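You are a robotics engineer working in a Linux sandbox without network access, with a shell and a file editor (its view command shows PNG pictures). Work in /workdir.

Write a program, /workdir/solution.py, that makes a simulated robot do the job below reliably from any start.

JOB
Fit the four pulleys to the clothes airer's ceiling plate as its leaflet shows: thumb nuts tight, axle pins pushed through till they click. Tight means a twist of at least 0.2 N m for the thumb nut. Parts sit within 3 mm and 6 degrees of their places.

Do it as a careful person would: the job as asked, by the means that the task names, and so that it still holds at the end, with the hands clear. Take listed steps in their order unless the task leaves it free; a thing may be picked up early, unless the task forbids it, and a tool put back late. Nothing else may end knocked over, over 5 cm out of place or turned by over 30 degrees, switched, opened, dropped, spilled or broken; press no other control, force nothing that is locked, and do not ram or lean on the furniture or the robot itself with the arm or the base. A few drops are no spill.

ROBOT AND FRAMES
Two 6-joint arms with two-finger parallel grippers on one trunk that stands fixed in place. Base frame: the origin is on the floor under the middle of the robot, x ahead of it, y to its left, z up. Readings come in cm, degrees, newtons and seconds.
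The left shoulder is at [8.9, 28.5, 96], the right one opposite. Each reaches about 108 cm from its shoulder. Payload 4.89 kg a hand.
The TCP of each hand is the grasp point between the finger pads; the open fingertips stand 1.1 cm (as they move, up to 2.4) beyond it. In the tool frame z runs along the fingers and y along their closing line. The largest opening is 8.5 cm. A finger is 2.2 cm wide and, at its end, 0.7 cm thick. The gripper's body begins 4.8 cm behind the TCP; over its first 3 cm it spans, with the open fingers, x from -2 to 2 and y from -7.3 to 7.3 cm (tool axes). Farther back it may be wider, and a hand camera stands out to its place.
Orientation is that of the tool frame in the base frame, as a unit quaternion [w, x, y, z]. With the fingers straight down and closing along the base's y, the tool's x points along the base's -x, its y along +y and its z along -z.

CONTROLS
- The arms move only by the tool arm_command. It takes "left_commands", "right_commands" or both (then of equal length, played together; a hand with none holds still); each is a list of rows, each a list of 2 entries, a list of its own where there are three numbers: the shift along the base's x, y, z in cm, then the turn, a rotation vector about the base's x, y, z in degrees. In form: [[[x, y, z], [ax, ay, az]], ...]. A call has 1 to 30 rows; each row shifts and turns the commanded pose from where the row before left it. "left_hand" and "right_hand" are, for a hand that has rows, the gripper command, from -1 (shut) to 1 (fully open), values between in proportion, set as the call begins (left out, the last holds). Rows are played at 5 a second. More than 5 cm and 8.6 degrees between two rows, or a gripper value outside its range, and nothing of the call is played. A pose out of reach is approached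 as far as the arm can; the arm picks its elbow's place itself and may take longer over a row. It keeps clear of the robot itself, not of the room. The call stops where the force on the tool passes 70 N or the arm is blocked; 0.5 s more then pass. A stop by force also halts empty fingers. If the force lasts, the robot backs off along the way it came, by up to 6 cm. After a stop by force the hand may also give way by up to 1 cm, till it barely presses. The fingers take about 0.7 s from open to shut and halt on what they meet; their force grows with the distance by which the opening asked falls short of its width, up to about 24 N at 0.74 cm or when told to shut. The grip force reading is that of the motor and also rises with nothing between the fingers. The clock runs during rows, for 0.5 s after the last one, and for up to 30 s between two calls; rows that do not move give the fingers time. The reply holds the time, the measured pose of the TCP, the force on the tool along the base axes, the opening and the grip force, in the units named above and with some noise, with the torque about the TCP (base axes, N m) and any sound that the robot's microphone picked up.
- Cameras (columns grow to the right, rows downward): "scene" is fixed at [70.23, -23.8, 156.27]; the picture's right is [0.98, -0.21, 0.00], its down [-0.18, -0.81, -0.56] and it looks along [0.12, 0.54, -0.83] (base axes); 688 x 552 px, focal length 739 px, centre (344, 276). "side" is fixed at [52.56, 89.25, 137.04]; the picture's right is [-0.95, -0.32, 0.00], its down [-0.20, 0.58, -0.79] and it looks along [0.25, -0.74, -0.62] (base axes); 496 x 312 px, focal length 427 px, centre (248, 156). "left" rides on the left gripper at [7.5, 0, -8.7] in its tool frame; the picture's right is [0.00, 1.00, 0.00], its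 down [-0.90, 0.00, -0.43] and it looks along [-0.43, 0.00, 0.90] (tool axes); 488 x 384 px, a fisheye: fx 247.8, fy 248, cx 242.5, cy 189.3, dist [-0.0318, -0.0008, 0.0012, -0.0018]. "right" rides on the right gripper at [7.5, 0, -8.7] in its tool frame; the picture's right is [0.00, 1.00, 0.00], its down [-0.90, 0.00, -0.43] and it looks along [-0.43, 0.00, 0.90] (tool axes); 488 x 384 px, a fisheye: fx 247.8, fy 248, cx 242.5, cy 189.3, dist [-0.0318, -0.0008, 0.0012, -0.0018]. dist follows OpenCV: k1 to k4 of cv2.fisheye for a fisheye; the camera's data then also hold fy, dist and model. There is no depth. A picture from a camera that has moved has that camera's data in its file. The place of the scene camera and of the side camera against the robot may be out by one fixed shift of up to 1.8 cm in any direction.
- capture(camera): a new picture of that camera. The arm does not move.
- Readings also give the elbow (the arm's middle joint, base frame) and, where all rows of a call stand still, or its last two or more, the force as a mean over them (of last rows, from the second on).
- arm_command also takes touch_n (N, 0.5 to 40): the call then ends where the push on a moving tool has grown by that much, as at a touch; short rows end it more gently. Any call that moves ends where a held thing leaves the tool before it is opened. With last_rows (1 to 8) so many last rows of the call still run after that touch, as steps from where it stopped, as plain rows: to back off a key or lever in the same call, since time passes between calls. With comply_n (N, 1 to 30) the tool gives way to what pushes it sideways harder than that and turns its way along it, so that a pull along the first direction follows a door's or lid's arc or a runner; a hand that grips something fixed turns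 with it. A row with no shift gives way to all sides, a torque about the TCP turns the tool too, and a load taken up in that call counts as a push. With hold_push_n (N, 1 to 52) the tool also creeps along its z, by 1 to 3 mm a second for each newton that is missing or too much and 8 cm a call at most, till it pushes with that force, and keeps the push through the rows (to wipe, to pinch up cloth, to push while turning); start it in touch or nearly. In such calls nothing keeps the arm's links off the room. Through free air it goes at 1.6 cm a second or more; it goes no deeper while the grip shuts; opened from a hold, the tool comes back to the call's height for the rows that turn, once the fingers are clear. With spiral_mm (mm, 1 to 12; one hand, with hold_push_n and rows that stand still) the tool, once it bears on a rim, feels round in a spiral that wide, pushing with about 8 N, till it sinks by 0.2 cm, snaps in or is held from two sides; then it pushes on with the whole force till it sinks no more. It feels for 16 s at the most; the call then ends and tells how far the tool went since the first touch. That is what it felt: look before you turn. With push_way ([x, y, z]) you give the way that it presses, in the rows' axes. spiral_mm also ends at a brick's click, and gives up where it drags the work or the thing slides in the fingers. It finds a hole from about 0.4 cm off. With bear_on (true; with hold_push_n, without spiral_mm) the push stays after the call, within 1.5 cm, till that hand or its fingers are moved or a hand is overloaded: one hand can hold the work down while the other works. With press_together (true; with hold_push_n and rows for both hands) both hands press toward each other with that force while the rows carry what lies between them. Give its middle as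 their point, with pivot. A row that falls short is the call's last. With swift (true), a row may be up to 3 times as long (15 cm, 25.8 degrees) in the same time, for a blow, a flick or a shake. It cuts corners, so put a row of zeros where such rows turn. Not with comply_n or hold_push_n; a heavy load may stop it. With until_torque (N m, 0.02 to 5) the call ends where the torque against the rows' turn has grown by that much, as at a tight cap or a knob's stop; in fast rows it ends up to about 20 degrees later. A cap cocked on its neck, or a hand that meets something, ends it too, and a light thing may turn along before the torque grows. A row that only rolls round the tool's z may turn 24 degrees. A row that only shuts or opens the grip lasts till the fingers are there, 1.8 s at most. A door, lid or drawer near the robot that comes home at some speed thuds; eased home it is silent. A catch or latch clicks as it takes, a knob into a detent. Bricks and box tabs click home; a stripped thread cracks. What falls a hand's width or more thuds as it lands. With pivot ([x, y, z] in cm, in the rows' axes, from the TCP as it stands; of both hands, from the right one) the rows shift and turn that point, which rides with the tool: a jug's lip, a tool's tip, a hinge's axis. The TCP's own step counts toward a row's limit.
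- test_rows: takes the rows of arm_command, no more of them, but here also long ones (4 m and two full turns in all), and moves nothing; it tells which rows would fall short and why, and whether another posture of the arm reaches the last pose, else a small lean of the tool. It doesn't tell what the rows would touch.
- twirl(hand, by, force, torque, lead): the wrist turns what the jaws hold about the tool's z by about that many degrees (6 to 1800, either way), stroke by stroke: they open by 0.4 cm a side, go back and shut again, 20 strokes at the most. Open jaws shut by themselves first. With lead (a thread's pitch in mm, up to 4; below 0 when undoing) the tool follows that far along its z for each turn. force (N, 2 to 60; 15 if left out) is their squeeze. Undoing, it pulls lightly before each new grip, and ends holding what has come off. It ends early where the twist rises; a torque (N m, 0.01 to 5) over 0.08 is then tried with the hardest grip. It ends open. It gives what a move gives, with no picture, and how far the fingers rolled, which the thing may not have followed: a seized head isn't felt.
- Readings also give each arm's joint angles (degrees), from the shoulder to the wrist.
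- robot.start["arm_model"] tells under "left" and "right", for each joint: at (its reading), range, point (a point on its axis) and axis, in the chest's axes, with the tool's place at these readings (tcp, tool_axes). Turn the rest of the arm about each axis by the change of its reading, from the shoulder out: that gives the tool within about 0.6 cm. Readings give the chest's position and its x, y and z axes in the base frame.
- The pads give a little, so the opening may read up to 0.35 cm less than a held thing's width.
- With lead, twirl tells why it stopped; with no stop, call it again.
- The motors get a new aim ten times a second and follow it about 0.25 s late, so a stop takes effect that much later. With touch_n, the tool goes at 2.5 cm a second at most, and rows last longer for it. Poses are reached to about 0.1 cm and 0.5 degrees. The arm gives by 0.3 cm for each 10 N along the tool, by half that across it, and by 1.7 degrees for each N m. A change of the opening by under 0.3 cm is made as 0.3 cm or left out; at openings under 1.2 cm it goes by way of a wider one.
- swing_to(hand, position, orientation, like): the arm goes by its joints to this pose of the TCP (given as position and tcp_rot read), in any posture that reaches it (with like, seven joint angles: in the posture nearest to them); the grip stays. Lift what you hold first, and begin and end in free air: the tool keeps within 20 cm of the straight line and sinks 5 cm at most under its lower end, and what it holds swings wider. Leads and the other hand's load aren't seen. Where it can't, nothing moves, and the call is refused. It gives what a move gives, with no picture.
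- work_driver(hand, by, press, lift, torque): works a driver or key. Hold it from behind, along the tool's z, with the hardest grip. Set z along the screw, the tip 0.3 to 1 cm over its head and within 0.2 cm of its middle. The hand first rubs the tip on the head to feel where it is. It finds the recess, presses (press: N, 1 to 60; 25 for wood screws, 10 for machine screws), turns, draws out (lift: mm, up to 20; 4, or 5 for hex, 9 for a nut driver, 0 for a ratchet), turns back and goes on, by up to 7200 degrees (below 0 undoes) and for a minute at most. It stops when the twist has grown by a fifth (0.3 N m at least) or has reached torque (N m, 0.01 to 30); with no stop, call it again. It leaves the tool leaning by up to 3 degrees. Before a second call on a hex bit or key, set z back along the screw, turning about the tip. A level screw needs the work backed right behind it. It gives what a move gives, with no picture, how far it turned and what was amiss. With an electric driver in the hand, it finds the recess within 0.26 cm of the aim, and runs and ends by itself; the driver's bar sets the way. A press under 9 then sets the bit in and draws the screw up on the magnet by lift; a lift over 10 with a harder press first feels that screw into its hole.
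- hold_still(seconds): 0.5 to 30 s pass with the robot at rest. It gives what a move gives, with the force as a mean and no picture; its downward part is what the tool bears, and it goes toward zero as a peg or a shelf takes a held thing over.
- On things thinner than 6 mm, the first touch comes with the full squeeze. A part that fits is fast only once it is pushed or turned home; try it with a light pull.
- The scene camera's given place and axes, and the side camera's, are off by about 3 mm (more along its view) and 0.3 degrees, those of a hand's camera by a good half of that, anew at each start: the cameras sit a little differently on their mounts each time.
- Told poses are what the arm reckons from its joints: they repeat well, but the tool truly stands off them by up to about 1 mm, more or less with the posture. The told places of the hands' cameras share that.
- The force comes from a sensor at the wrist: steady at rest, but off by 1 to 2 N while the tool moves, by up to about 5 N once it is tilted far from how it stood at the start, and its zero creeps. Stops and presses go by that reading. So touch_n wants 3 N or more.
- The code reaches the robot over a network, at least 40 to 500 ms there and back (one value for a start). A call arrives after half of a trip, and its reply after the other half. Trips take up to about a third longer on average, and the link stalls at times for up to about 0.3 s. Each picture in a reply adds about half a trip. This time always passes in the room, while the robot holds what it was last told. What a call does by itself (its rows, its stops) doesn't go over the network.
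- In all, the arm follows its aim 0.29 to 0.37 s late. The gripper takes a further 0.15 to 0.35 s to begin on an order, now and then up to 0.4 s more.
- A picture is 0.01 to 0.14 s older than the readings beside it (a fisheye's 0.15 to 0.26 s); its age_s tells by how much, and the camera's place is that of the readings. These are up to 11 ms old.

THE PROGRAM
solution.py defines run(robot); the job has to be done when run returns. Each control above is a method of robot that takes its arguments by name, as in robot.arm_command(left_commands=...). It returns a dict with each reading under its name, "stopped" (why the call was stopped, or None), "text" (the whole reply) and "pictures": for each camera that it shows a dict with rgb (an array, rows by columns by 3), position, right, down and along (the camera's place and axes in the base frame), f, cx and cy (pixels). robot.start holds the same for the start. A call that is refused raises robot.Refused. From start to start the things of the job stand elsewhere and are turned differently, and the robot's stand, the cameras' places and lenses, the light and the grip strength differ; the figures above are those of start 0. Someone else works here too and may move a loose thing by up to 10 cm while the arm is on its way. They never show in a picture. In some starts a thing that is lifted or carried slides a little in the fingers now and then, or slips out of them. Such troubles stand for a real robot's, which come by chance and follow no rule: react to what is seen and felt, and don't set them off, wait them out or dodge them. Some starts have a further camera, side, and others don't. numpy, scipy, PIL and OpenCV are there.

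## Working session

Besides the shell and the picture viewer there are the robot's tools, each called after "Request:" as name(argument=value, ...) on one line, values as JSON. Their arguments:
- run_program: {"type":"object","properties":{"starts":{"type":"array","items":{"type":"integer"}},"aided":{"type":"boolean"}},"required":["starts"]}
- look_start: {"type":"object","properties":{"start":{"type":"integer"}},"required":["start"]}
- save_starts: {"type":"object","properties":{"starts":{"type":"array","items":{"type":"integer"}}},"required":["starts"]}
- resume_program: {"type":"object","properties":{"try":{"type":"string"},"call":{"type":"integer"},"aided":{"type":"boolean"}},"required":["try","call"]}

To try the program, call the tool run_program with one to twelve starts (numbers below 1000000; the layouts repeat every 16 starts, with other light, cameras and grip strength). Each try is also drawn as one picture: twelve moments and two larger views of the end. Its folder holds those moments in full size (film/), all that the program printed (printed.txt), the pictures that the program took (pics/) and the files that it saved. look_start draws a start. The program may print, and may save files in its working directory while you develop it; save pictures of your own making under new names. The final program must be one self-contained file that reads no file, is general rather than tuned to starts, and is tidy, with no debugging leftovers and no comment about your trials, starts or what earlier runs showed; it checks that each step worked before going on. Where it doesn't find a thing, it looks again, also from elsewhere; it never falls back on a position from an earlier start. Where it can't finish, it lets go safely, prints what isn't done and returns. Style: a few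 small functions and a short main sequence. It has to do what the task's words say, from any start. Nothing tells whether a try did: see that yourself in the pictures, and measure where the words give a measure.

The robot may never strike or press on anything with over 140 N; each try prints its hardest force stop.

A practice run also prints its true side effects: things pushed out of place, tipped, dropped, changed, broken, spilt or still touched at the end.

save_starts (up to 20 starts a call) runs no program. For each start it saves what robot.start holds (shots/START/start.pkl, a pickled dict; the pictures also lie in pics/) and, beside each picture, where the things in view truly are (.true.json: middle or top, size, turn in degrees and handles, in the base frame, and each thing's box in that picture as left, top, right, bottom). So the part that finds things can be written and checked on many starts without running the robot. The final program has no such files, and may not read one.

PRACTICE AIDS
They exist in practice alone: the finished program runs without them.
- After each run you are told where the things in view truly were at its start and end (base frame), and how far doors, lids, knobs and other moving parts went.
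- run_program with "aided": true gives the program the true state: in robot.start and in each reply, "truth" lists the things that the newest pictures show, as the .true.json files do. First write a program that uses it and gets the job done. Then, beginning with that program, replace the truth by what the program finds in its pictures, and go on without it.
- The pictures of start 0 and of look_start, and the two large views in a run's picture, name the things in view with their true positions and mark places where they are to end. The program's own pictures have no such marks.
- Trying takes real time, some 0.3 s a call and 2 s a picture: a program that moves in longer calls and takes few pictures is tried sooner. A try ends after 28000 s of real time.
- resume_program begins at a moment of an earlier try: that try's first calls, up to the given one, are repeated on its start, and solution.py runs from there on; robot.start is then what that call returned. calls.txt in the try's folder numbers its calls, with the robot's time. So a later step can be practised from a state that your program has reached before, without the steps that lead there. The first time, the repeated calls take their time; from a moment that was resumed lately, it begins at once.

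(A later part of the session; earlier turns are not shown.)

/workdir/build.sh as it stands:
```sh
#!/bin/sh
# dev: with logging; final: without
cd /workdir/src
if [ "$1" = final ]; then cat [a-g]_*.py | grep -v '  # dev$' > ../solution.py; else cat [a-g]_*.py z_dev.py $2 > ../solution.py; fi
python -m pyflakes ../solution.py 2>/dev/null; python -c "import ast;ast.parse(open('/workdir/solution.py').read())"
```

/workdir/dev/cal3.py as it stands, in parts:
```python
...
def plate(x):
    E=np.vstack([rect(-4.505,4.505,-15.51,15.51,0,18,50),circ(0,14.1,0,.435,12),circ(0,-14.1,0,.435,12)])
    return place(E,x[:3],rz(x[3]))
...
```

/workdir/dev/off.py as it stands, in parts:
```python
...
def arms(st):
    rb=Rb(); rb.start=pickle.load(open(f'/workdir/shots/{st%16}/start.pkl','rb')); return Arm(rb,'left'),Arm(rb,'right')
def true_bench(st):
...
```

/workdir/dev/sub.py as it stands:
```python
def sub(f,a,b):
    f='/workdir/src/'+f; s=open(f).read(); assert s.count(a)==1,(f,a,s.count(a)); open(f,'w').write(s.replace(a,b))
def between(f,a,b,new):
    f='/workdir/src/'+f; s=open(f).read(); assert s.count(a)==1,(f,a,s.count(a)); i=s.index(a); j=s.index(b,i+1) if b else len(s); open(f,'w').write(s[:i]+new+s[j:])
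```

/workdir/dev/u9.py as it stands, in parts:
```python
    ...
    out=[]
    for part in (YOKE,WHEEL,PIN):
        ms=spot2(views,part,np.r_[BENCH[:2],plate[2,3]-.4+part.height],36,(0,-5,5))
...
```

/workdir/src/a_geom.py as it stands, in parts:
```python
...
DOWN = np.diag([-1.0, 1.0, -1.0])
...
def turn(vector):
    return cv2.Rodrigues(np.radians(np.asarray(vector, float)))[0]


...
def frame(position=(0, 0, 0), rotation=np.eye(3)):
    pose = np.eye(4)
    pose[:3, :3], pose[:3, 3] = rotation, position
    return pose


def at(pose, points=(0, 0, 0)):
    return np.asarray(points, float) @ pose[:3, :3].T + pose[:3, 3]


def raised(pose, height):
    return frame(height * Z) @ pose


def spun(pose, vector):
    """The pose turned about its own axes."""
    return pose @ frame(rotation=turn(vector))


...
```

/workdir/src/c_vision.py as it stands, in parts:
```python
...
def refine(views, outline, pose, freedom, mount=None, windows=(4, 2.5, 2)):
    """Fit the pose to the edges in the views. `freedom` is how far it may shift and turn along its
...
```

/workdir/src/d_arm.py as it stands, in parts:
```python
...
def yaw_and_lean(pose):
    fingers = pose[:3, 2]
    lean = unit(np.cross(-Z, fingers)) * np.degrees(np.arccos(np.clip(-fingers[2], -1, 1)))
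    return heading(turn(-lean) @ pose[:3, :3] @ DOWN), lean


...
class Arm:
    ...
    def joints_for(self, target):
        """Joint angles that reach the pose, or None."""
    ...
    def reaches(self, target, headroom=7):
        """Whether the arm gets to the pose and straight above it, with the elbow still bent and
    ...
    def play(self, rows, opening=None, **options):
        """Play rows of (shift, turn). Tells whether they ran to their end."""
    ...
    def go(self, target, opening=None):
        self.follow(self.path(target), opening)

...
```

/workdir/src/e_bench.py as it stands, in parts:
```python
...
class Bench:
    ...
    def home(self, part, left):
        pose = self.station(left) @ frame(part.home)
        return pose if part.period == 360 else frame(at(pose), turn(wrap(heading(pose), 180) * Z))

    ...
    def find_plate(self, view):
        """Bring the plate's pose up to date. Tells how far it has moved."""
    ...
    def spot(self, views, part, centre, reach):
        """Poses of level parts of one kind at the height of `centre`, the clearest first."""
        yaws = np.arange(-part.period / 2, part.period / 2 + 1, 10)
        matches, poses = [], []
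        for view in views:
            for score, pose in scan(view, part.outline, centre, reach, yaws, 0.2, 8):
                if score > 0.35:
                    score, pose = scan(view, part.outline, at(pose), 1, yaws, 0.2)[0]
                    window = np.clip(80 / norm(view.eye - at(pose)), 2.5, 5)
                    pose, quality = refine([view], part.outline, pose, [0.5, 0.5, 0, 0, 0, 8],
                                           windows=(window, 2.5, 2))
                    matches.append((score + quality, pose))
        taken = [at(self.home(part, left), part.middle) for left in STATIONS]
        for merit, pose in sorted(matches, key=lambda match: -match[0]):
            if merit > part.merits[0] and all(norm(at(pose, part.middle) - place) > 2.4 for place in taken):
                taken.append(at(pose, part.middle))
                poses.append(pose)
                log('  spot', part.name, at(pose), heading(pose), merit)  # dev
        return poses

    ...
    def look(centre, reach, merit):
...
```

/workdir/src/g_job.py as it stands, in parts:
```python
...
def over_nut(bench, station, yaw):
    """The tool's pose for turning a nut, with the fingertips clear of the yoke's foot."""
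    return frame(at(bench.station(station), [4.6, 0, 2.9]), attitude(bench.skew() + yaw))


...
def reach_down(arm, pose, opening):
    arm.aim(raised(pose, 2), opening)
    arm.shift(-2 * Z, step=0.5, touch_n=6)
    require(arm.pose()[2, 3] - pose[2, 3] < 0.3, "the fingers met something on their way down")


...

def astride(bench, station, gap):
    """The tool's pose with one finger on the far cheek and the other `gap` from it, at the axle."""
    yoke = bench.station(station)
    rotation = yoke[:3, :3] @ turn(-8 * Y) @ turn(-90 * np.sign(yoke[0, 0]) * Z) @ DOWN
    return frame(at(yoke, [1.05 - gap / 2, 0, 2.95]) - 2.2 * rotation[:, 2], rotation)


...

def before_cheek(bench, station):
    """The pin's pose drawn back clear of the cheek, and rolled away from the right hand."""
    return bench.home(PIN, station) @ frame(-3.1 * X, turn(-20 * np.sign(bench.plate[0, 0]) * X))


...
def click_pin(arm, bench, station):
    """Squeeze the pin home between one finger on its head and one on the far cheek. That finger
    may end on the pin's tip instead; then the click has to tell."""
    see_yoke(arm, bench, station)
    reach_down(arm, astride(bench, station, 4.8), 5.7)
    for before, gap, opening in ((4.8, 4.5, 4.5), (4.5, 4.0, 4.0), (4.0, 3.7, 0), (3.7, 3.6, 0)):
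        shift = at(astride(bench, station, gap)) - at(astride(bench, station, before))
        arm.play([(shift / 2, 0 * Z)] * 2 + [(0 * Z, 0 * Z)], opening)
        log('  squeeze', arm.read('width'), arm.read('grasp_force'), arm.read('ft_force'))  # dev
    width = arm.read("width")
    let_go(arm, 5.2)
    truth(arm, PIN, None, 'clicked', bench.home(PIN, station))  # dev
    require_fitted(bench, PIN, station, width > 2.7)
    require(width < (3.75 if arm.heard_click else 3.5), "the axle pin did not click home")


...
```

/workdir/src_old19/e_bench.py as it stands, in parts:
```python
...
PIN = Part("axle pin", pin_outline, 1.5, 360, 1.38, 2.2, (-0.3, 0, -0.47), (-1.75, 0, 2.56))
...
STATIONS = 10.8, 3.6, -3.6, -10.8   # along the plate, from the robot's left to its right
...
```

```bash
cd /workdir/dev; cat > e1.py <<'EOF'
from sub import *
between('g_job.py','def astride(','def before_cheek(','''def astride(arm, bench, station):
    """The tool's pose with the fingertips on either side of a yoke, just over its axle. It leans
    about the axle if the arm's reach calls for that."""
    side = np.sign(bench.plate[0, 0])
    rotation = turn(-8 * Y) @ turn(-90 * side * Z) @ DOWN
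    upright = frame([0.4, 0, 0.39] - 2.2 * rotation[:, 2], rotation)
    poses = [spun(bench.home(PIN, station), -lean * side * X) @ upright for lean in (0, 10, 20)]
    return next((pose for pose in poses if arm.reaches(pose, 5)), poses[-1])


def see_yoke(arm, bench, station):
    arm.go(raised(astride(arm, bench, station), 5), 5.7)
    bench.find_plate(arm.look())


''')
sub('g_job.py','''    reach_down(arm, astride(bench, station, 4.8), 5.7)
    for before, gap, opening in ((4.8, 4.5, 4.5), (4.5, 4.0, 4.0), (4.0, 3.7, 0), (3.7, 3.6, 0)):
        shift = at(astride(bench, station, gap)) - at(astride(bench, station, before))
        arm.play([(shift / 2, 0 * Z)] * 2 + [(0 * Z, 0 * Z)], opening)
''','''    reach_down(arm, astride(arm, bench, station), 5.7)
    for advance, opening in ((0.15, 4.5), (0.25, 4.0), (0.15, 0), (0.05, 0)):
        arm.play([(advance / 2 * bench.plate[:3, 0], 0 * Z)] * 2 + [(0 * Z, 0 * Z)], opening)
''')
sub('e_bench.py','''                    pose, quality = refine([view], part.outline, pose, [0.5, 0.5, 0, 0, 0, 8],
                                           windows=(window, 2.5, 2))
''','''                    fits = [refine([view], part.outline, spun(pose, yaw * Z), [0.5, 0.5, 0, 0, 0, 8],
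                                   windows=(window, 2.5, 2)) for yaw in (0, -5, 5)]
                    pose, quality = max(fits, key=lambda fit: fit[1])
''')
EOF
cat sub.py; python e1.py; grep -n "astride\|def before_cheek" ../src/*.py; cat > u6.py <<'EOF'
from off import *
for st in range(16):
  L,R=arms(st); b=true_bench(st); o=[]
  for s in STATIONS:
    t=astride(L,b,s); o.append((round(norm(yaw_and_lean(t)[1])),round(L.joints_for(raised(t,5))[2])))
    if st==5: print(at(t), yaw_and_lean(t))
  # other poses with the least reach to spare
  s=STATIONS[-1]
  m=[L.joints_for(p) for p in (raised(over_nut(b,s,0),5),raised(over_nut(b,s,-75),7),raised(over_nut(b,STATIONS[0],-30),8))]
  print(st,o,[None if a is None else round(a[2]) for a in m])
EOF
python u6.py; sed -i 's/(YOKE,WHEEL,PIN)/(NUT,)/' u9.py;  (python u9.py 0 > a0.txt & python u9.py 1 > a1.txt; wait); cat a0.txt a1.txt
```

```text
def sub(f,a,b):
    f='/workdir/src/'+f; s=open(f).read(); assert s.count(a)==1,(f,a,s.count(a)); open(f,'w').write(s.replace(a,b))
def between(f,a,b,new):
    f='/workdir/src/'+f; s=open(f).read(); assert s.count(a)==1,(f,a,s.count(a)); i=s.index(a); j=s.index(b,i+1) if b else len(s); open(f,'w').write(s[:i]+new+s[j:])
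../src/g_job.py:155:def astride(arm, bench, station):
../src/g_job.py:166:    arm.go(raised(astride(arm, bench, station), 5), 5.7)
../src/g_job.py:170:def before_cheek(bench, station):
../src/g_job.py:213:    reach_down(arm, astride(arm, bench, station), 5.7)
0 [(8, 97), (8, 94), (8, 90), (8, 84)] [64, 63, 77]
1 [(8, 86), (8, 83), (8, 80), (8, 74)] [50, 49, 62]
2 [(8, 86), (8, 82), (8, 77), (8, 70)] [45, 44, 64]
3 [(8, 77), (8, 74), (8, 68), (8, 60)] [28, 26, 52]
4 [(8, 92), (8, 87), (8, 81), (8, 73)] [50, 49, 71]
[84.63 22.53 77.53] (np.float64(-88.00000000000001), array([-0.28,  8.  ,  0.  ]))
[84.88 15.33 77.53] (np.float64(-88.00000000000001), array([-0.28,  8.  ,  0.  ]))
[85.13  8.14 77.53] (np.float64(-88.00000000000001), array([-0.28,  8.  ,  0.  ]))
[85.37  1.39 77.49] (np.float64(-88.70103987446032), array([-10.21,   7.69,   0.  ]))
5 [(8, 50), (8, 42), (8, 29), (13, 24)] [52, 51, 75]
6 [(8, 89), (8, 89), (8, 87), (8, 84)] [62, 61, 66]
7 [(8, 96), (8, 93), (8, 89), (8, 83)] [63, 62, 76]
8 [(8, 98), (8, 95), (8, 90), (8, 83)] [63, 62, 78]
9 [(8, 104), (8, 99), (8, 92), (8, 84)] [66, 65, 86]
10 [(8, 106), (8, 102), (8, 97), (8, 91)] [73, 72, 87]
11 [(8, 99), (8, 97), (8, 93), (8, 88)] [68, 68, 79]
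12 [(8, 102), (8, 98), (8, 93), (8, 87)] [68, 67, 83]
13 [(8, 88), (8, 84), (8, 79), (8, 72)] [48, 47, 66]
14 [(8, 96), (8, 94), (8, 90), (8, 84)] [64, 63, 76]
15 [(8, 101), (8, 99), (8, 95), (8, 89)] [70, 69, 82]
400 | thum 4:1.79/0.87 | thum 4:1.79/0.87
402 | thum 4:1.78/1.11 | thum 4:1.78/1.19
404 | thum 4:1.69/1.06 | thum 4:1.71/1.13
406 | thum 4:1.76/0.84 | thum 4:1.78/0.84
408 | thum 4:1.85/1.25 | thum 4:1.85/1.25
410 | thum 3:1.78/1.10 | thum 3:1.78/1.12
401 | thum 4:1.79/1.18 | thum 4:1.79/1.22
403 | thum 4:1.78/1.18 | thum 4:1.78/1.18
405 | thum 4:1.71/1.17 | thum 4:1.71/1.21
407 | thum 4:1.82/0.86 | thum 4:1.82/0.86
409 | thum 4:1.75/1.09 | thum 4:1.76/1.14
411 | thum 4:1.73/0.96 | thum 4:1.73/0.96
```

```bash
cd /workdir; cat resume.sh; ./resume.sh 023_start405 740 1; tail -3 solution.py | cut -c1-100
```

```text
#!/bin/sh
# resume.sh RUN CALL COUNT [extra.py]: build a dev program that goes on from that step
cd /workdir
python - "$@" <<'PY'
import sys,pickle,base64
st=pickle.load(open(f'runs/{sys.argv[1]}/states.pkl','rb'))[int(sys.argv[2])]
open('src/zz_resume.txt','w').write(f"\nRESUME = {base64.b64encode(st)!r}\nCOUNT = {sys.argv[3]}\n"+(open(sys.argv[4]).read() if len(sys.argv)>4 else ''))
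PY
./build.sh dev zz_resume.txt

RESUME = b'gASV2Q0AAAAAAAB9lCiMBGxlZnSUSwGMAW6UTeQCjAZtb3VudHOUjBZudW1weS5fY29yZS5tdWx0aWFycmF5lIwMX
COUNT = 1
```

Request:
resume_program(try="023_start405", call=740)

```text
start 405: the program ran to its end; ended at 1834 s after 48 calls; force stops 0; side effects: none; picture: runs/024_start405/film.png
truly, at the start (base frame, cm): ceiling plate middle [81.1, 11.6, 72.9], turned 92.0 degrees; pulley yoke middle [96.4, 28.0, 73.7], turned -108.0 degrees; pulley wheel middle [72.7, 40.9, 74.4], turned -95.0 degrees; pulley yoke middle [82.1, 32.5, 73.7], turned -100.0 degrees; pulley wheel middle [77.6, 40.4, 74.4], turned -95.0 degrees; pulley yoke middle [93.5, 12.8, 73.7], turned -104.0 degrees; pulley wheel middle [82.6, 40.0, 74.4], turned -95.0 degrees; pulley yoke middle [92.7, 7.2, 73.7], turned -87.0 degrees; pulley wheel middle [87.6, 39.5, 74.4], turned -95.0 degrees; thumb nut middle [67.7, -2.0, 72.7], turned -20.0 degrees; axle pin middle [69.5, 31.9, 73.5], turned -93.0 degrees; thumb nut middle [68.4, 8.8, 72.7], turned -176.0 degrees; axle pin middle [69.2, 26.9, 73.5], turned -93.0 degrees; thumb nut middle [104.6, -3.9, 72.7], turned -136.0 degrees; axle pin middle [68.9, 21.9, 73.5], turned -93.0 degrees; thumb nut middle [98.5, -2.6, 72.7], turned 134.0 degrees
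truly, at the end (base frame, cm): ceiling plate middle [80.4, 11.4, 72.9], turned 94.0 degrees; pulley yoke middle [80.9, 0.7, 74.1], turned 94.0 degrees; pulley wheel middle [83.3, 0.8, 74.9], turned -86.0 degrees; pulley yoke middle [79.6, 22.2, 74.1], turned 94.0 degrees; pulley wheel middle [83.0, 8.0, 74.9], turned -87.0 degrees; pulley yoke middle [80.0, 15.0, 74.1], turned 94.0 degrees; pulley wheel middle [82.1, 22.4, 74.9], turned -86.0 degrees; pulley yoke middle [80.4, 7.8, 74.1], turned 93.0 degrees; pulley wheel middle [82.5, 15.1, 74.9], turned -86.0 degrees; thumb nut middle [77.9, 14.9, 73.4], turned 5.0 degrees; axle pin middle [83.8, 0.9, 75.0], turned 94.0 degrees; thumb nut middle [77.4, 22.1, 73.4], turned -158.0 degrees; axle pin middle [83.4, 8.0, 75.0], turned 93.0 degrees; thumb nut middle [78.8, 0.5, 73.4], turned -107.0 degrees; axle pin middle [82.5, 22.4, 75.0], turned 94.0 degrees; thumb nut middle [78.3, 7.7, 73.4], turned 145.0 degrees
END 1833.8
```

```bash
cd /workdir; cat runs/024_start405/log.txt | cut -c1-150
```

```text
    0.0 # 740 STEP fit axle pin 4
 1746.3 # 742 plate [80.36 11.33 72.31] -176.55 0.81
 1751.5 # 745   spot axle pin [68.01 31.85 73.41] -2.83 1.87
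 1759.3 # 749 take axle pin [67.71 31.87 75.24] -2.83 [ 0. -0.  0.] [ 0.04 -0.06 -0.06] [-0.8 -0.6 -0.1]
 1761.3 # 750   width 1.36 1.37
 1762.8 # 751 carry 0 0 0 0 0 0 1 1 1 1 1 1 2 2 2 2 2 2 2 2 2 2 2 2
 1768.9 # 753 held axle pin [0.19 0.03 0.  ] 0.47
 1770.7 # 754   pin 3.10 [0. 0. 0.] [-3.1  -0.04 -0.03]
 1772.1 # 755   pin 2.86 [ 0.08 -0.31  0.1 ] [-2.86 -0.04 -0.01]
 1773.4 # 756   pin 2.72 [-2.57 -1.15  0.5 ] [-2.72 -0.09 -0.03]
 1774.8 # 757   pin 2.44 [-0.15 -0.89 -0.5 ] [-2.44 -0.08  0.  ]
 1776.1 # 758   pin 2.25 [-0.34 -0.58  0.4 ] [-2.25 -0.1   0.05]
 1777.5 # 759   pin 2.04 [-1.78 -1.3   0.4 ] [-2.04 -0.13  0.  ]
 1778.8 # 760   pin 1.92 [-3.64 -0.48 -0.2 ] [-1.92 -0.13  0.01]
 1780.2 # 761   pin 1.86 [-4.81 -0.01 -0.5 ] [-1.86 -0.14  0.03]
 1781.4 # 762   pin 1.62 [-2.27 -1.07  0.3 ] [-1.62 -0.11  0.01]
 1782.7 # 763   pin 1.43 [-2.34 -0.66 -1.3 ] [-1.43 -0.11  0.02]
 1784.1 # 764   pin 1.31 [-3.04 -0.62 -0.9 ] [-1.31 -0.13  0.02]
 1785.5 # 765   pin 1.21 [-6.81  1.71 -1.7 ] [-1.21 -0.13  0.02]
 1786.7 # 766   pin 1.21 [-5.11 -0.09  0.1 ] [-1.21 -0.12  0.01]
 1787.8 # 767   pin 1.19 [-7.71  0.06  0.  ] [-1.19 -0.12  0.01]
 1789.0 # 768   pin 1.18 [-7.83 -0.33 -0.3 ] [-1.18 -0.12  0.01]
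 1790.2 # 769   pin 1.17 [-8.32 -0.1  -0.3 ] [-1.17 -0.12  0.02]
 1798.1 # 774 plate [80.35 11.34 72.31] -176.48 0.79
 1803.9 # 777   squeeze 4.6 1.4 [-1.4  0.2  0.1]
 1806.1 # 778   squeeze 4.23 5.6 [ 1.6 -0.1  0.6]
 1812.5 # 779    HEARD : snap
 1812.5 # 779   squeeze 3.63 27.7 [-2.   0.4  3.6]
 1814.0 # 780   squeeze 3.63 27.7 [-1.9  0.   3.7]
```

View /workdir/runs/023_start404/film.png

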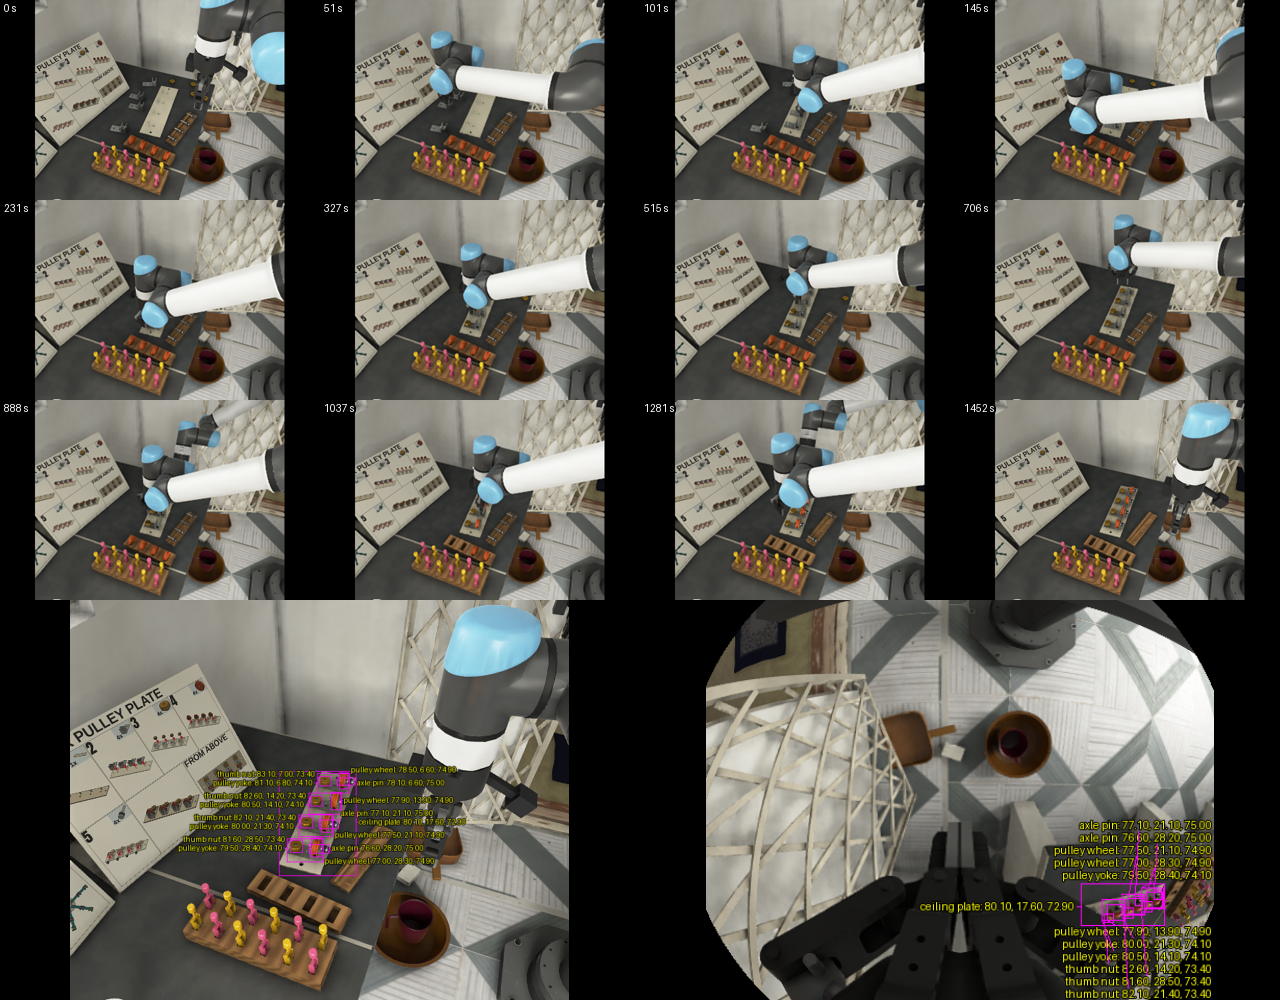

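```bash
cd /workdir; ls runs | sed 's/_.*//' | uniq -c | tr '\n' ';'; for d in runs/020*; do echo $d $(grep squeeze $d/log.txt | sed -n 4p | awk '{print $(NF-3)}') ; grep -E " twist " $d/log.txt | cut -c14-110 | head -8; done | head -120; grep -n -A22 "^def tighten" src_old20/g_job.py; grep -n -A14 "^def twist" src_old20/g_job.py
```

```text
      1 002;      1 003;      1 004;      1 005;      1 006;      1 007;      1 008;      1 009;      1 010;      1 011;      1 012;      1 013;      1 014;      1 015;      8 016;      3 017;      4 018;     12 019;     12 020;     12 021;      8 022;     12 023;      1 024;runs/020_start304 21.6
   twist 0.32 False -30.15 [ 4.2  0.6 -0.4] 21.6
   twist 0.30 False -29.74 [ 2.1  0.2 -0.2] 22.1
   twist 0.27 True -13.69 [-4.6  0.9  2. ] 22.0
   twist 0.32 False -29.72 [-0.6  0.5  0. ] 22.2
   twist 0.30 False -29.72 [4.  1.2 0.2] 21.8
   twist 0.27 True -4.37 [-0.8  0.5  0. ] 21.5
   twist 0.32 False -30.01 [ 2.  -0.1 -2. ] 21.7
   twist 0.30 False -29.53 [-2.3  0.4  0.7] 21.5
runs/020_start305 39.8
   twist 0.32 True -3.34 [-1.7  0.7  0.4] 39.8
   twist 0.32 True -23.23 [ 0.4  1.3 -0.1] 39.9
   twist 0.32 False -29.56 [-1.3  1.7  0.1] 39.2
   twist 0.30 True -4.02 [-0.5  1.5 -0.3] 39.8
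   twist 0.32 True -17.99 [-0.1  1.3  0.5] 39.4
runs/020_start306 44.5
   twist 0.32 True -7.16 [-0.2 -0.1  2.7] 44.4
   twist 0.32 True -11.50 [0.5 1.2 0.7] 44.7
   twist 0.32 True -18.74 [-2.5  1.2  2.3] 45.3
   twist 0.32 False -30.18 [-1.5 -0.2 -0.1] 44.5
   twist 0.30 True -7.27 [-3.1  2.5  8.3] 44.7
runs/020_start307 37.9
   twist 0.32 True -28.89 [-2.8 -0.1  2.8] 37.7
   twist 0.32 True -18.72 [1.1 1.2 1.2] 37.9
   twist 0.32 True -18.77 [-3.3  0.9  7.3] 37.6
   twist 0.32 True -18.62 [1.1 0.8 0.5] 37.4
runs/020_start309 25.8
   twist 0.32 False -29.71 [0.9 1.3 1.1] 25.6
   twist 0.30 False -29.96 [ 0.  -0.6  0.4] 26.4
   twist 0.27 True -12.27 [-1.6 -1.   2.2] 25.6
   twist 0.32 False -29.55 [4.1 0.  0.5] 26.0
   twist 0.30 False -29.62 [0.3 0.2 0.3] 25.5
   twist 0.27 False -29.39 [0.7 0.3 0.1] 25.2
   twist 0.25 False -29.46 [ 1.4 -0.1 -0.1] 26.1
   twist 0.32 False -29.70 [5.2 0.1 1. ] 26.2
runs/020_start310 32.0
   twist 0.32 True -27.32 [0.  0.3 2. ] 31.6
   twist 0.32 True -20.74 [ 0.5  0.3 -0.7] 31.9
   twist 0.32 False -29.62 [-1.2  0.1 -0.3] 32.0
   twist 0.30 True -1.65 [-0.9  0.4  0.4] 32.0
   twist 0.32 False -29.68 [-2.7  0.9 -0.3] 31.6
   twist 0.30 True -10.87 [ 1.4 -0.2 -0.4] 31.4
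runs/020_start313 40.0
   twist 0.32 True -7.71 [-4.1 -1.9  3. ] 39.3
   twist 0.32 True -9.78 [1.4 0.1 0.5] 39.9
   twist 0.32 True -18.77 [-2.1  0.9  3.6] 39.9
   twist 0.32 True -19.50 [-0.5 -0.1  0.6] 39.6
runs/020_start314 42.0
   twist 0.32 True -11.47 [-4.2 -0.1  3. ] 41.4
   twist 0.32 True -14.34 [ 0.6 -0.5 -1.1] 41.9
   twist 0.32 False -29.78 [-1.7 -0.1 -0.2] 41.7
   twist 0.30 True -3.22 [ 0.7 -0.1  1.1] 41.8
   twist 0.32 True -18.64 [ 0.9 -1.1 -0.7] 41.5
runs/020_start315 25.5
   twist 0.32 True -14.48 [-1.2 -0.3 -0.4] 25.9
   twist 0.32 False -29.90 [-0.1  0.3 -0.6] 25.7
   twist 0.30 True -6.67 [ 0.3  0.3 -0.5] 25.4
   twist 0.32 False -29.75 [ 1.3 -0.2 -0.5] 25.7
   twist 0.30 True -8.08 [ 1.4 -0.4 -0.5] 25.9
   twist 0.32 False -30.19 [ 0.2  2.5 -5.4] 26.3
   twist 0.30 True -12.97 [-0.1  0.1  0.4] 26.3
runs/020_start317 35.7
   twist 0.32 True -27.07 [-2.6 -0.9 -0.1] 35.9
   twist 0.32 True -14.46 [-0.6  0.  -0.3] 35.8
   twist 0.32 True -15.79 [-0.7  0.  -0.9] 35.9
   twist 0.32 True -19.04 [-1.1  0.6 -0.3] 35.6
runs/020_start318 44.1
   twist 0.32 False -29.15 [ 3.6 -0.2  0.9] 43.8
   twist 0.30 True -2.33 [-4.8 -0.5  3.2] 43.6
   twist 0.32 True -13.18 [ 0.5 -0.2  0.1] 43.8
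   twist 0.32 False -29.72 [-0.2  0.2  0.1] 43.7
   twist 0.30 True -4.21 [-3.  -0.3  5.2] 44.0
   twist 0.32 True -19.01 [ 0.2 -0.1  2.2] 43.6
runs/020_start319 41.5
   twist 0.32 True -7.75 [-3.  -1.2  4.4] 41.9
   twist 0.32 True -13.19 [0.3 0.6 0.9] 41.9
   twist 0.32 True -16.57 [ 1.6 -0.2  0.1] 41.5
   twist 0.32 True -20.63 [-1.4  0.7  0.6] 41.6
125:def tighten(left, right, bench, station):
126-    """Twist the nut tight and a little on, with the camera turned away from the holding hand."""
127-    hold_plate(left, right, bench, (-3.3, -14.9, 90))
128-    left.go(raised(over_nut(bench, station, -75), 5), 3.7)
129-    bench.find_plate(left.look())
130-    for twist in (0.32, 0.3, 0.27, 0.25):
131-        reach_down(left, over_nut(bench, station, -75), 3.7)
132-        left.shift(pinch_nut(left, bench, station))
133-        tight = not roll(left, -30, 4, until_torque=twist)
134-        log('  twist', twist, tight, yaw_and_lean(left.pose())[0] - bench.skew() + 75, left.read('ft_force'), left.read('grasp_force'))  # dev
135-        roll(left, -10 * tight, 4)
136-        let_go(left, 3.7)
137-        if tight:
138-            truth(left, NUT, None, 'twisted', bench.home(NUT, station))  # dev
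139-            return
140-    raise Setback("the thumb nut does not get tight")
141-
142-
143-def astride(bench, station, gap):
144-    """The tool's pose with one finger on the far cheek and the other `gap` from it, at the axle."""
145-    yoke = bench.station(station)
146-    rotation = yoke[:3, :3] @ turn(-8 * Y) @ turn(-90 * np.sign(yoke[0, 0]) * Z) @ DOWN
147-    return frame(at(yoke, [1.05 - gap / 2, 0, 2.81]) - 2.2 * rotation[:, 2], rotation)
```

```bash
cd /workdir; grep -n -E "STEP tighten|pinch|twist|  nut " runs/023_start404/log.txt | tail -42 | cut -c1-150;  grep -n -E "STEP tighten|pinch|  twist|  nut " runs/023_start405/log.txt | tail -26 | cut -c1-150
```

```text
196:  624.9 # 272   pinch [83.13  7.02 75.35] [-0.3 -1.9  0. ] 2.52
198:  635.9 # 275   pinch [83.13  7.   75.37] [ 0.   0.1 -0.1] 2.56
200:  647.0 # 278   pinch [83.13  6.99 75.37] [-0.6 -1.1  0.1] 2.59
202:  658.5 # 281   pinch [83.12  6.99 75.35] [-0.3 -0.7  0. ] 2.56
204:  669.6 # 284   pinch [83.1   6.99 75.34] [-0.1 -1.1  0. ] 2.52
206:  680.9 # 287   pinch [83.13  6.97 75.36] [ 0.4 -0.3  0.1] 2.56
208:  694.4 # 290   pinch [83.13  6.99 75.47] [-0.5 -0.7  0.4] 2.56
211:  705.7 # 295   nut [0.58 0.73 0.52 0.77 0.02 0.2 ]
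212:  705.7 # 295 STEP tighten thumb nut 1
217:  726.7 # 306   nut [0.52 0.93 0.45 0.93 0.54 0.37]
218:  734.0 # 310   pinch [81.65 28.45 75.31] [-1.5 -1.1  2.5] 2.59
219:  752.1 # 312   twist 0.30 False -49.12 [-0.8  0.   0. ] None
220:  764.6 # 319   pinch [81.64 28.45 75.32] [-1.5  0.1  0.1] 2.52
221:  772.3 # 321   twist 0.28 False -29.83 [-0.1  0.4  0.3] None
222:  781.3 # 326   pinch [81.62 28.51 75.29] [-0.8 -0.6  2.8] 2.52
223:  798.1 # 328   twist 0.25 False -31.14 [-0.1  0.5 -0.2] None
224:  807.0 # 333   pinch [81.63 28.5  75.34] [ 0.  -0.4  1.3] 2.52
225:  821.9 # 335    STOPPED the twist at the wrist rose to the torque asked for 
226:  821.9 # 335   twist 0.23 True -2.45 [ 0.3  0.5 -0.2] the twist at the wrist rose to the torque asked for
227:  825.0 # 337 STEP tighten thumb nut 2
229:  826.7 # 339   nut [0.59 0.73 0.51 0.8  0.11 0.17]
230:  832.7 # 342   pinch [82.11 21.34 75.32] [-1.2 -0.7  1.1] 2.59
231:  840.6 # 344   twist 0.30 False -29.76 [-0.1  0.4 -0.3] None
232:  853.0 # 351   pinch [82.08 21.34 75.32] [ 1.8 -0.3  0. ] 2.52
233:  860.8 # 353   twist 0.28 False -29.76 [-0.1 -0.3  0.1] None
234:  872.6 # 360   pinch [82.12 21.28 75.31] [-4.   1.3  1.4] 2.52
235:  887.8 # 362    STOPPED the twist at the wrist rose to the torque asked for 
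236:  887.8 # 362   twist 0.25 True -3.68 [-0.2  0.3 -0.1] the twist at the wrist rose to the torque asked for
237:  890.8 # 364 STEP tighten thumb nut 3
239:  892.5 # 366   nut [0.61 0.83 0.52 0.8  0.06 0.13]
240:  901.4 # 371   pinch [82.62 14.13 75.27] [-1.  -1.7  0. ] 2.56
241:  909.3 # 373   twist 0.30 False -29.94 [-0.2 -0.1 -0.1] None
242:  918.3 # 378   pinch [82.64 14.06 75.31] [-1.7 -1.5  0. ] 2.52
243:  926.1 # 380   twist 0.28 False -29.94 [-0.2  0.3  0.2] None
244:  935.3 # 385   pinch [82.66 14.06 75.35] [ 2.2 -0.6  0.8] 2.52
245:  950.9 # 387    STOPPED the twist at the wrist rose to the torque asked for 
246:  950.9 # 387   twist 0.25 True -3.95 [-0.2 -0.3  0.2] the twist at the wrist rose to the torque asked for
247:  954.0 # 389 STEP tighten thumb nut 4
249:  955.6 # 391   nut [0.62 0.93 0.59 0.93 0.72 0.6 ]
250:  964.6 # 396   pinch [83.15  6.93 75.31] [-3.4 -0.7  1.9] 2.52
251:  979.8 # 398    STOPPED the twist at the wrist rose to the torque asked for 
252:  979.8 # 398   twist 0.30 True -10.47 [ 0.1 -0.2  0. ] the twist at the wrist rose to the torque asked for
232:  956.8 # 370 STEP tighten thumb nut 1
237:  978.6 # 382   nut [0.67 0.77 0.65 0.8  0.64 0.53]
238:  986.9 # 387   pinch [77.95 22.17 75.22] [ 0.9  1.  -0.7] 2.53
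239: 1004.6 # 389   twist 0.30 False -36.70 [-0.8 -1.  -0.2] None
240: 1016.1 # 396   pinch [77.93 22.13 75.24] [ 1.   0.2 -0.2] 2.6
242: 1031.9 # 398   twist 0.28 True -15.22 [-0.9 -0.7 -0.1] the twist at the wrist rose to the torque asked for
243: 1035.5 # 400 STEP tighten thumb nut 2
245: 1037.1 # 402   nut [ 0.66  0.77  0.65  0.77 -0.06  0.23]
246: 1044.0 # 406   pinch [78.21 14.85 75.23] [ 2.9  0.4 -0.1] 2.6
247: 1063.0 # 408   twist 0.30 False -50.05 [-0.9 -0.5 -0.1] None
248: 1074.8 # 415   pinch [78.21 14.86 75.23] [1.4 0.4 1.3] 2.53
249: 1082.5 # 417   twist 0.28 False -29.62 [-0.9 -0.4 -0.1] None
250: 1091.2 # 422   pinch [78.15 14.86 75.24] [1.7 0.6 0.8] 2.53
251: 1109.2 # 424   twist 0.25 False -32.07 [-0.9 -0.7  0.2] None
252: 1119.4 # 430   pinch [78.15 14.9  75.26] [ 1.9 -1.4 -1.5] 2.53
254: 1135.5 # 432   twist 0.23 True -2.33 [-1.  -0.6 -0.1] the twist at the wrist rose to the torque asked for
255: 1138.4 # 434 STEP tighten thumb nut 3
257: 1140.1 # 436   nut [ 0.7   0.77  0.68  0.77 -0.05  0.17]
258: 1145.8 # 439   pinch [78.46  7.72 75.25] [2.5 0.  0.3] 2.55
259: 1153.6 # 441   twist 0.30 False -29.81 [-0.6 -0.1 -0.3] None
260: 1165.0 # 448   pinch [78.46  7.68 75.25] [2.4 0.6 0. ] 2.55
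262: 1181.3 # 450   twist 0.28 True -11.14 [-1.1 -0.4  0.1] the twist at the wrist rose to the torque asked for
263: 1184.3 # 452 STEP tighten thumb nut 4
265: 1186.0 # 454   nut [0.75 0.77 0.75 0.77 0.   0.2 ]
266: 1194.4 # 459   pinch [78.82  0.47 75.24] [ 3.  -0.2  0. ] 2.55
268: 1210.6 # 461   twist 0.30 True -22.28 [-0.4 -0.3 -0.4] the twist at the wrist rose to the torque asked for
```

```bash
cd /workdir; rm -f src/zz_resume.txt; ./build.sh; tail -2 solution.py
```

```text
        draw_back(left, right, bench)
    return steps[-state['left']:][:COUNT]
```

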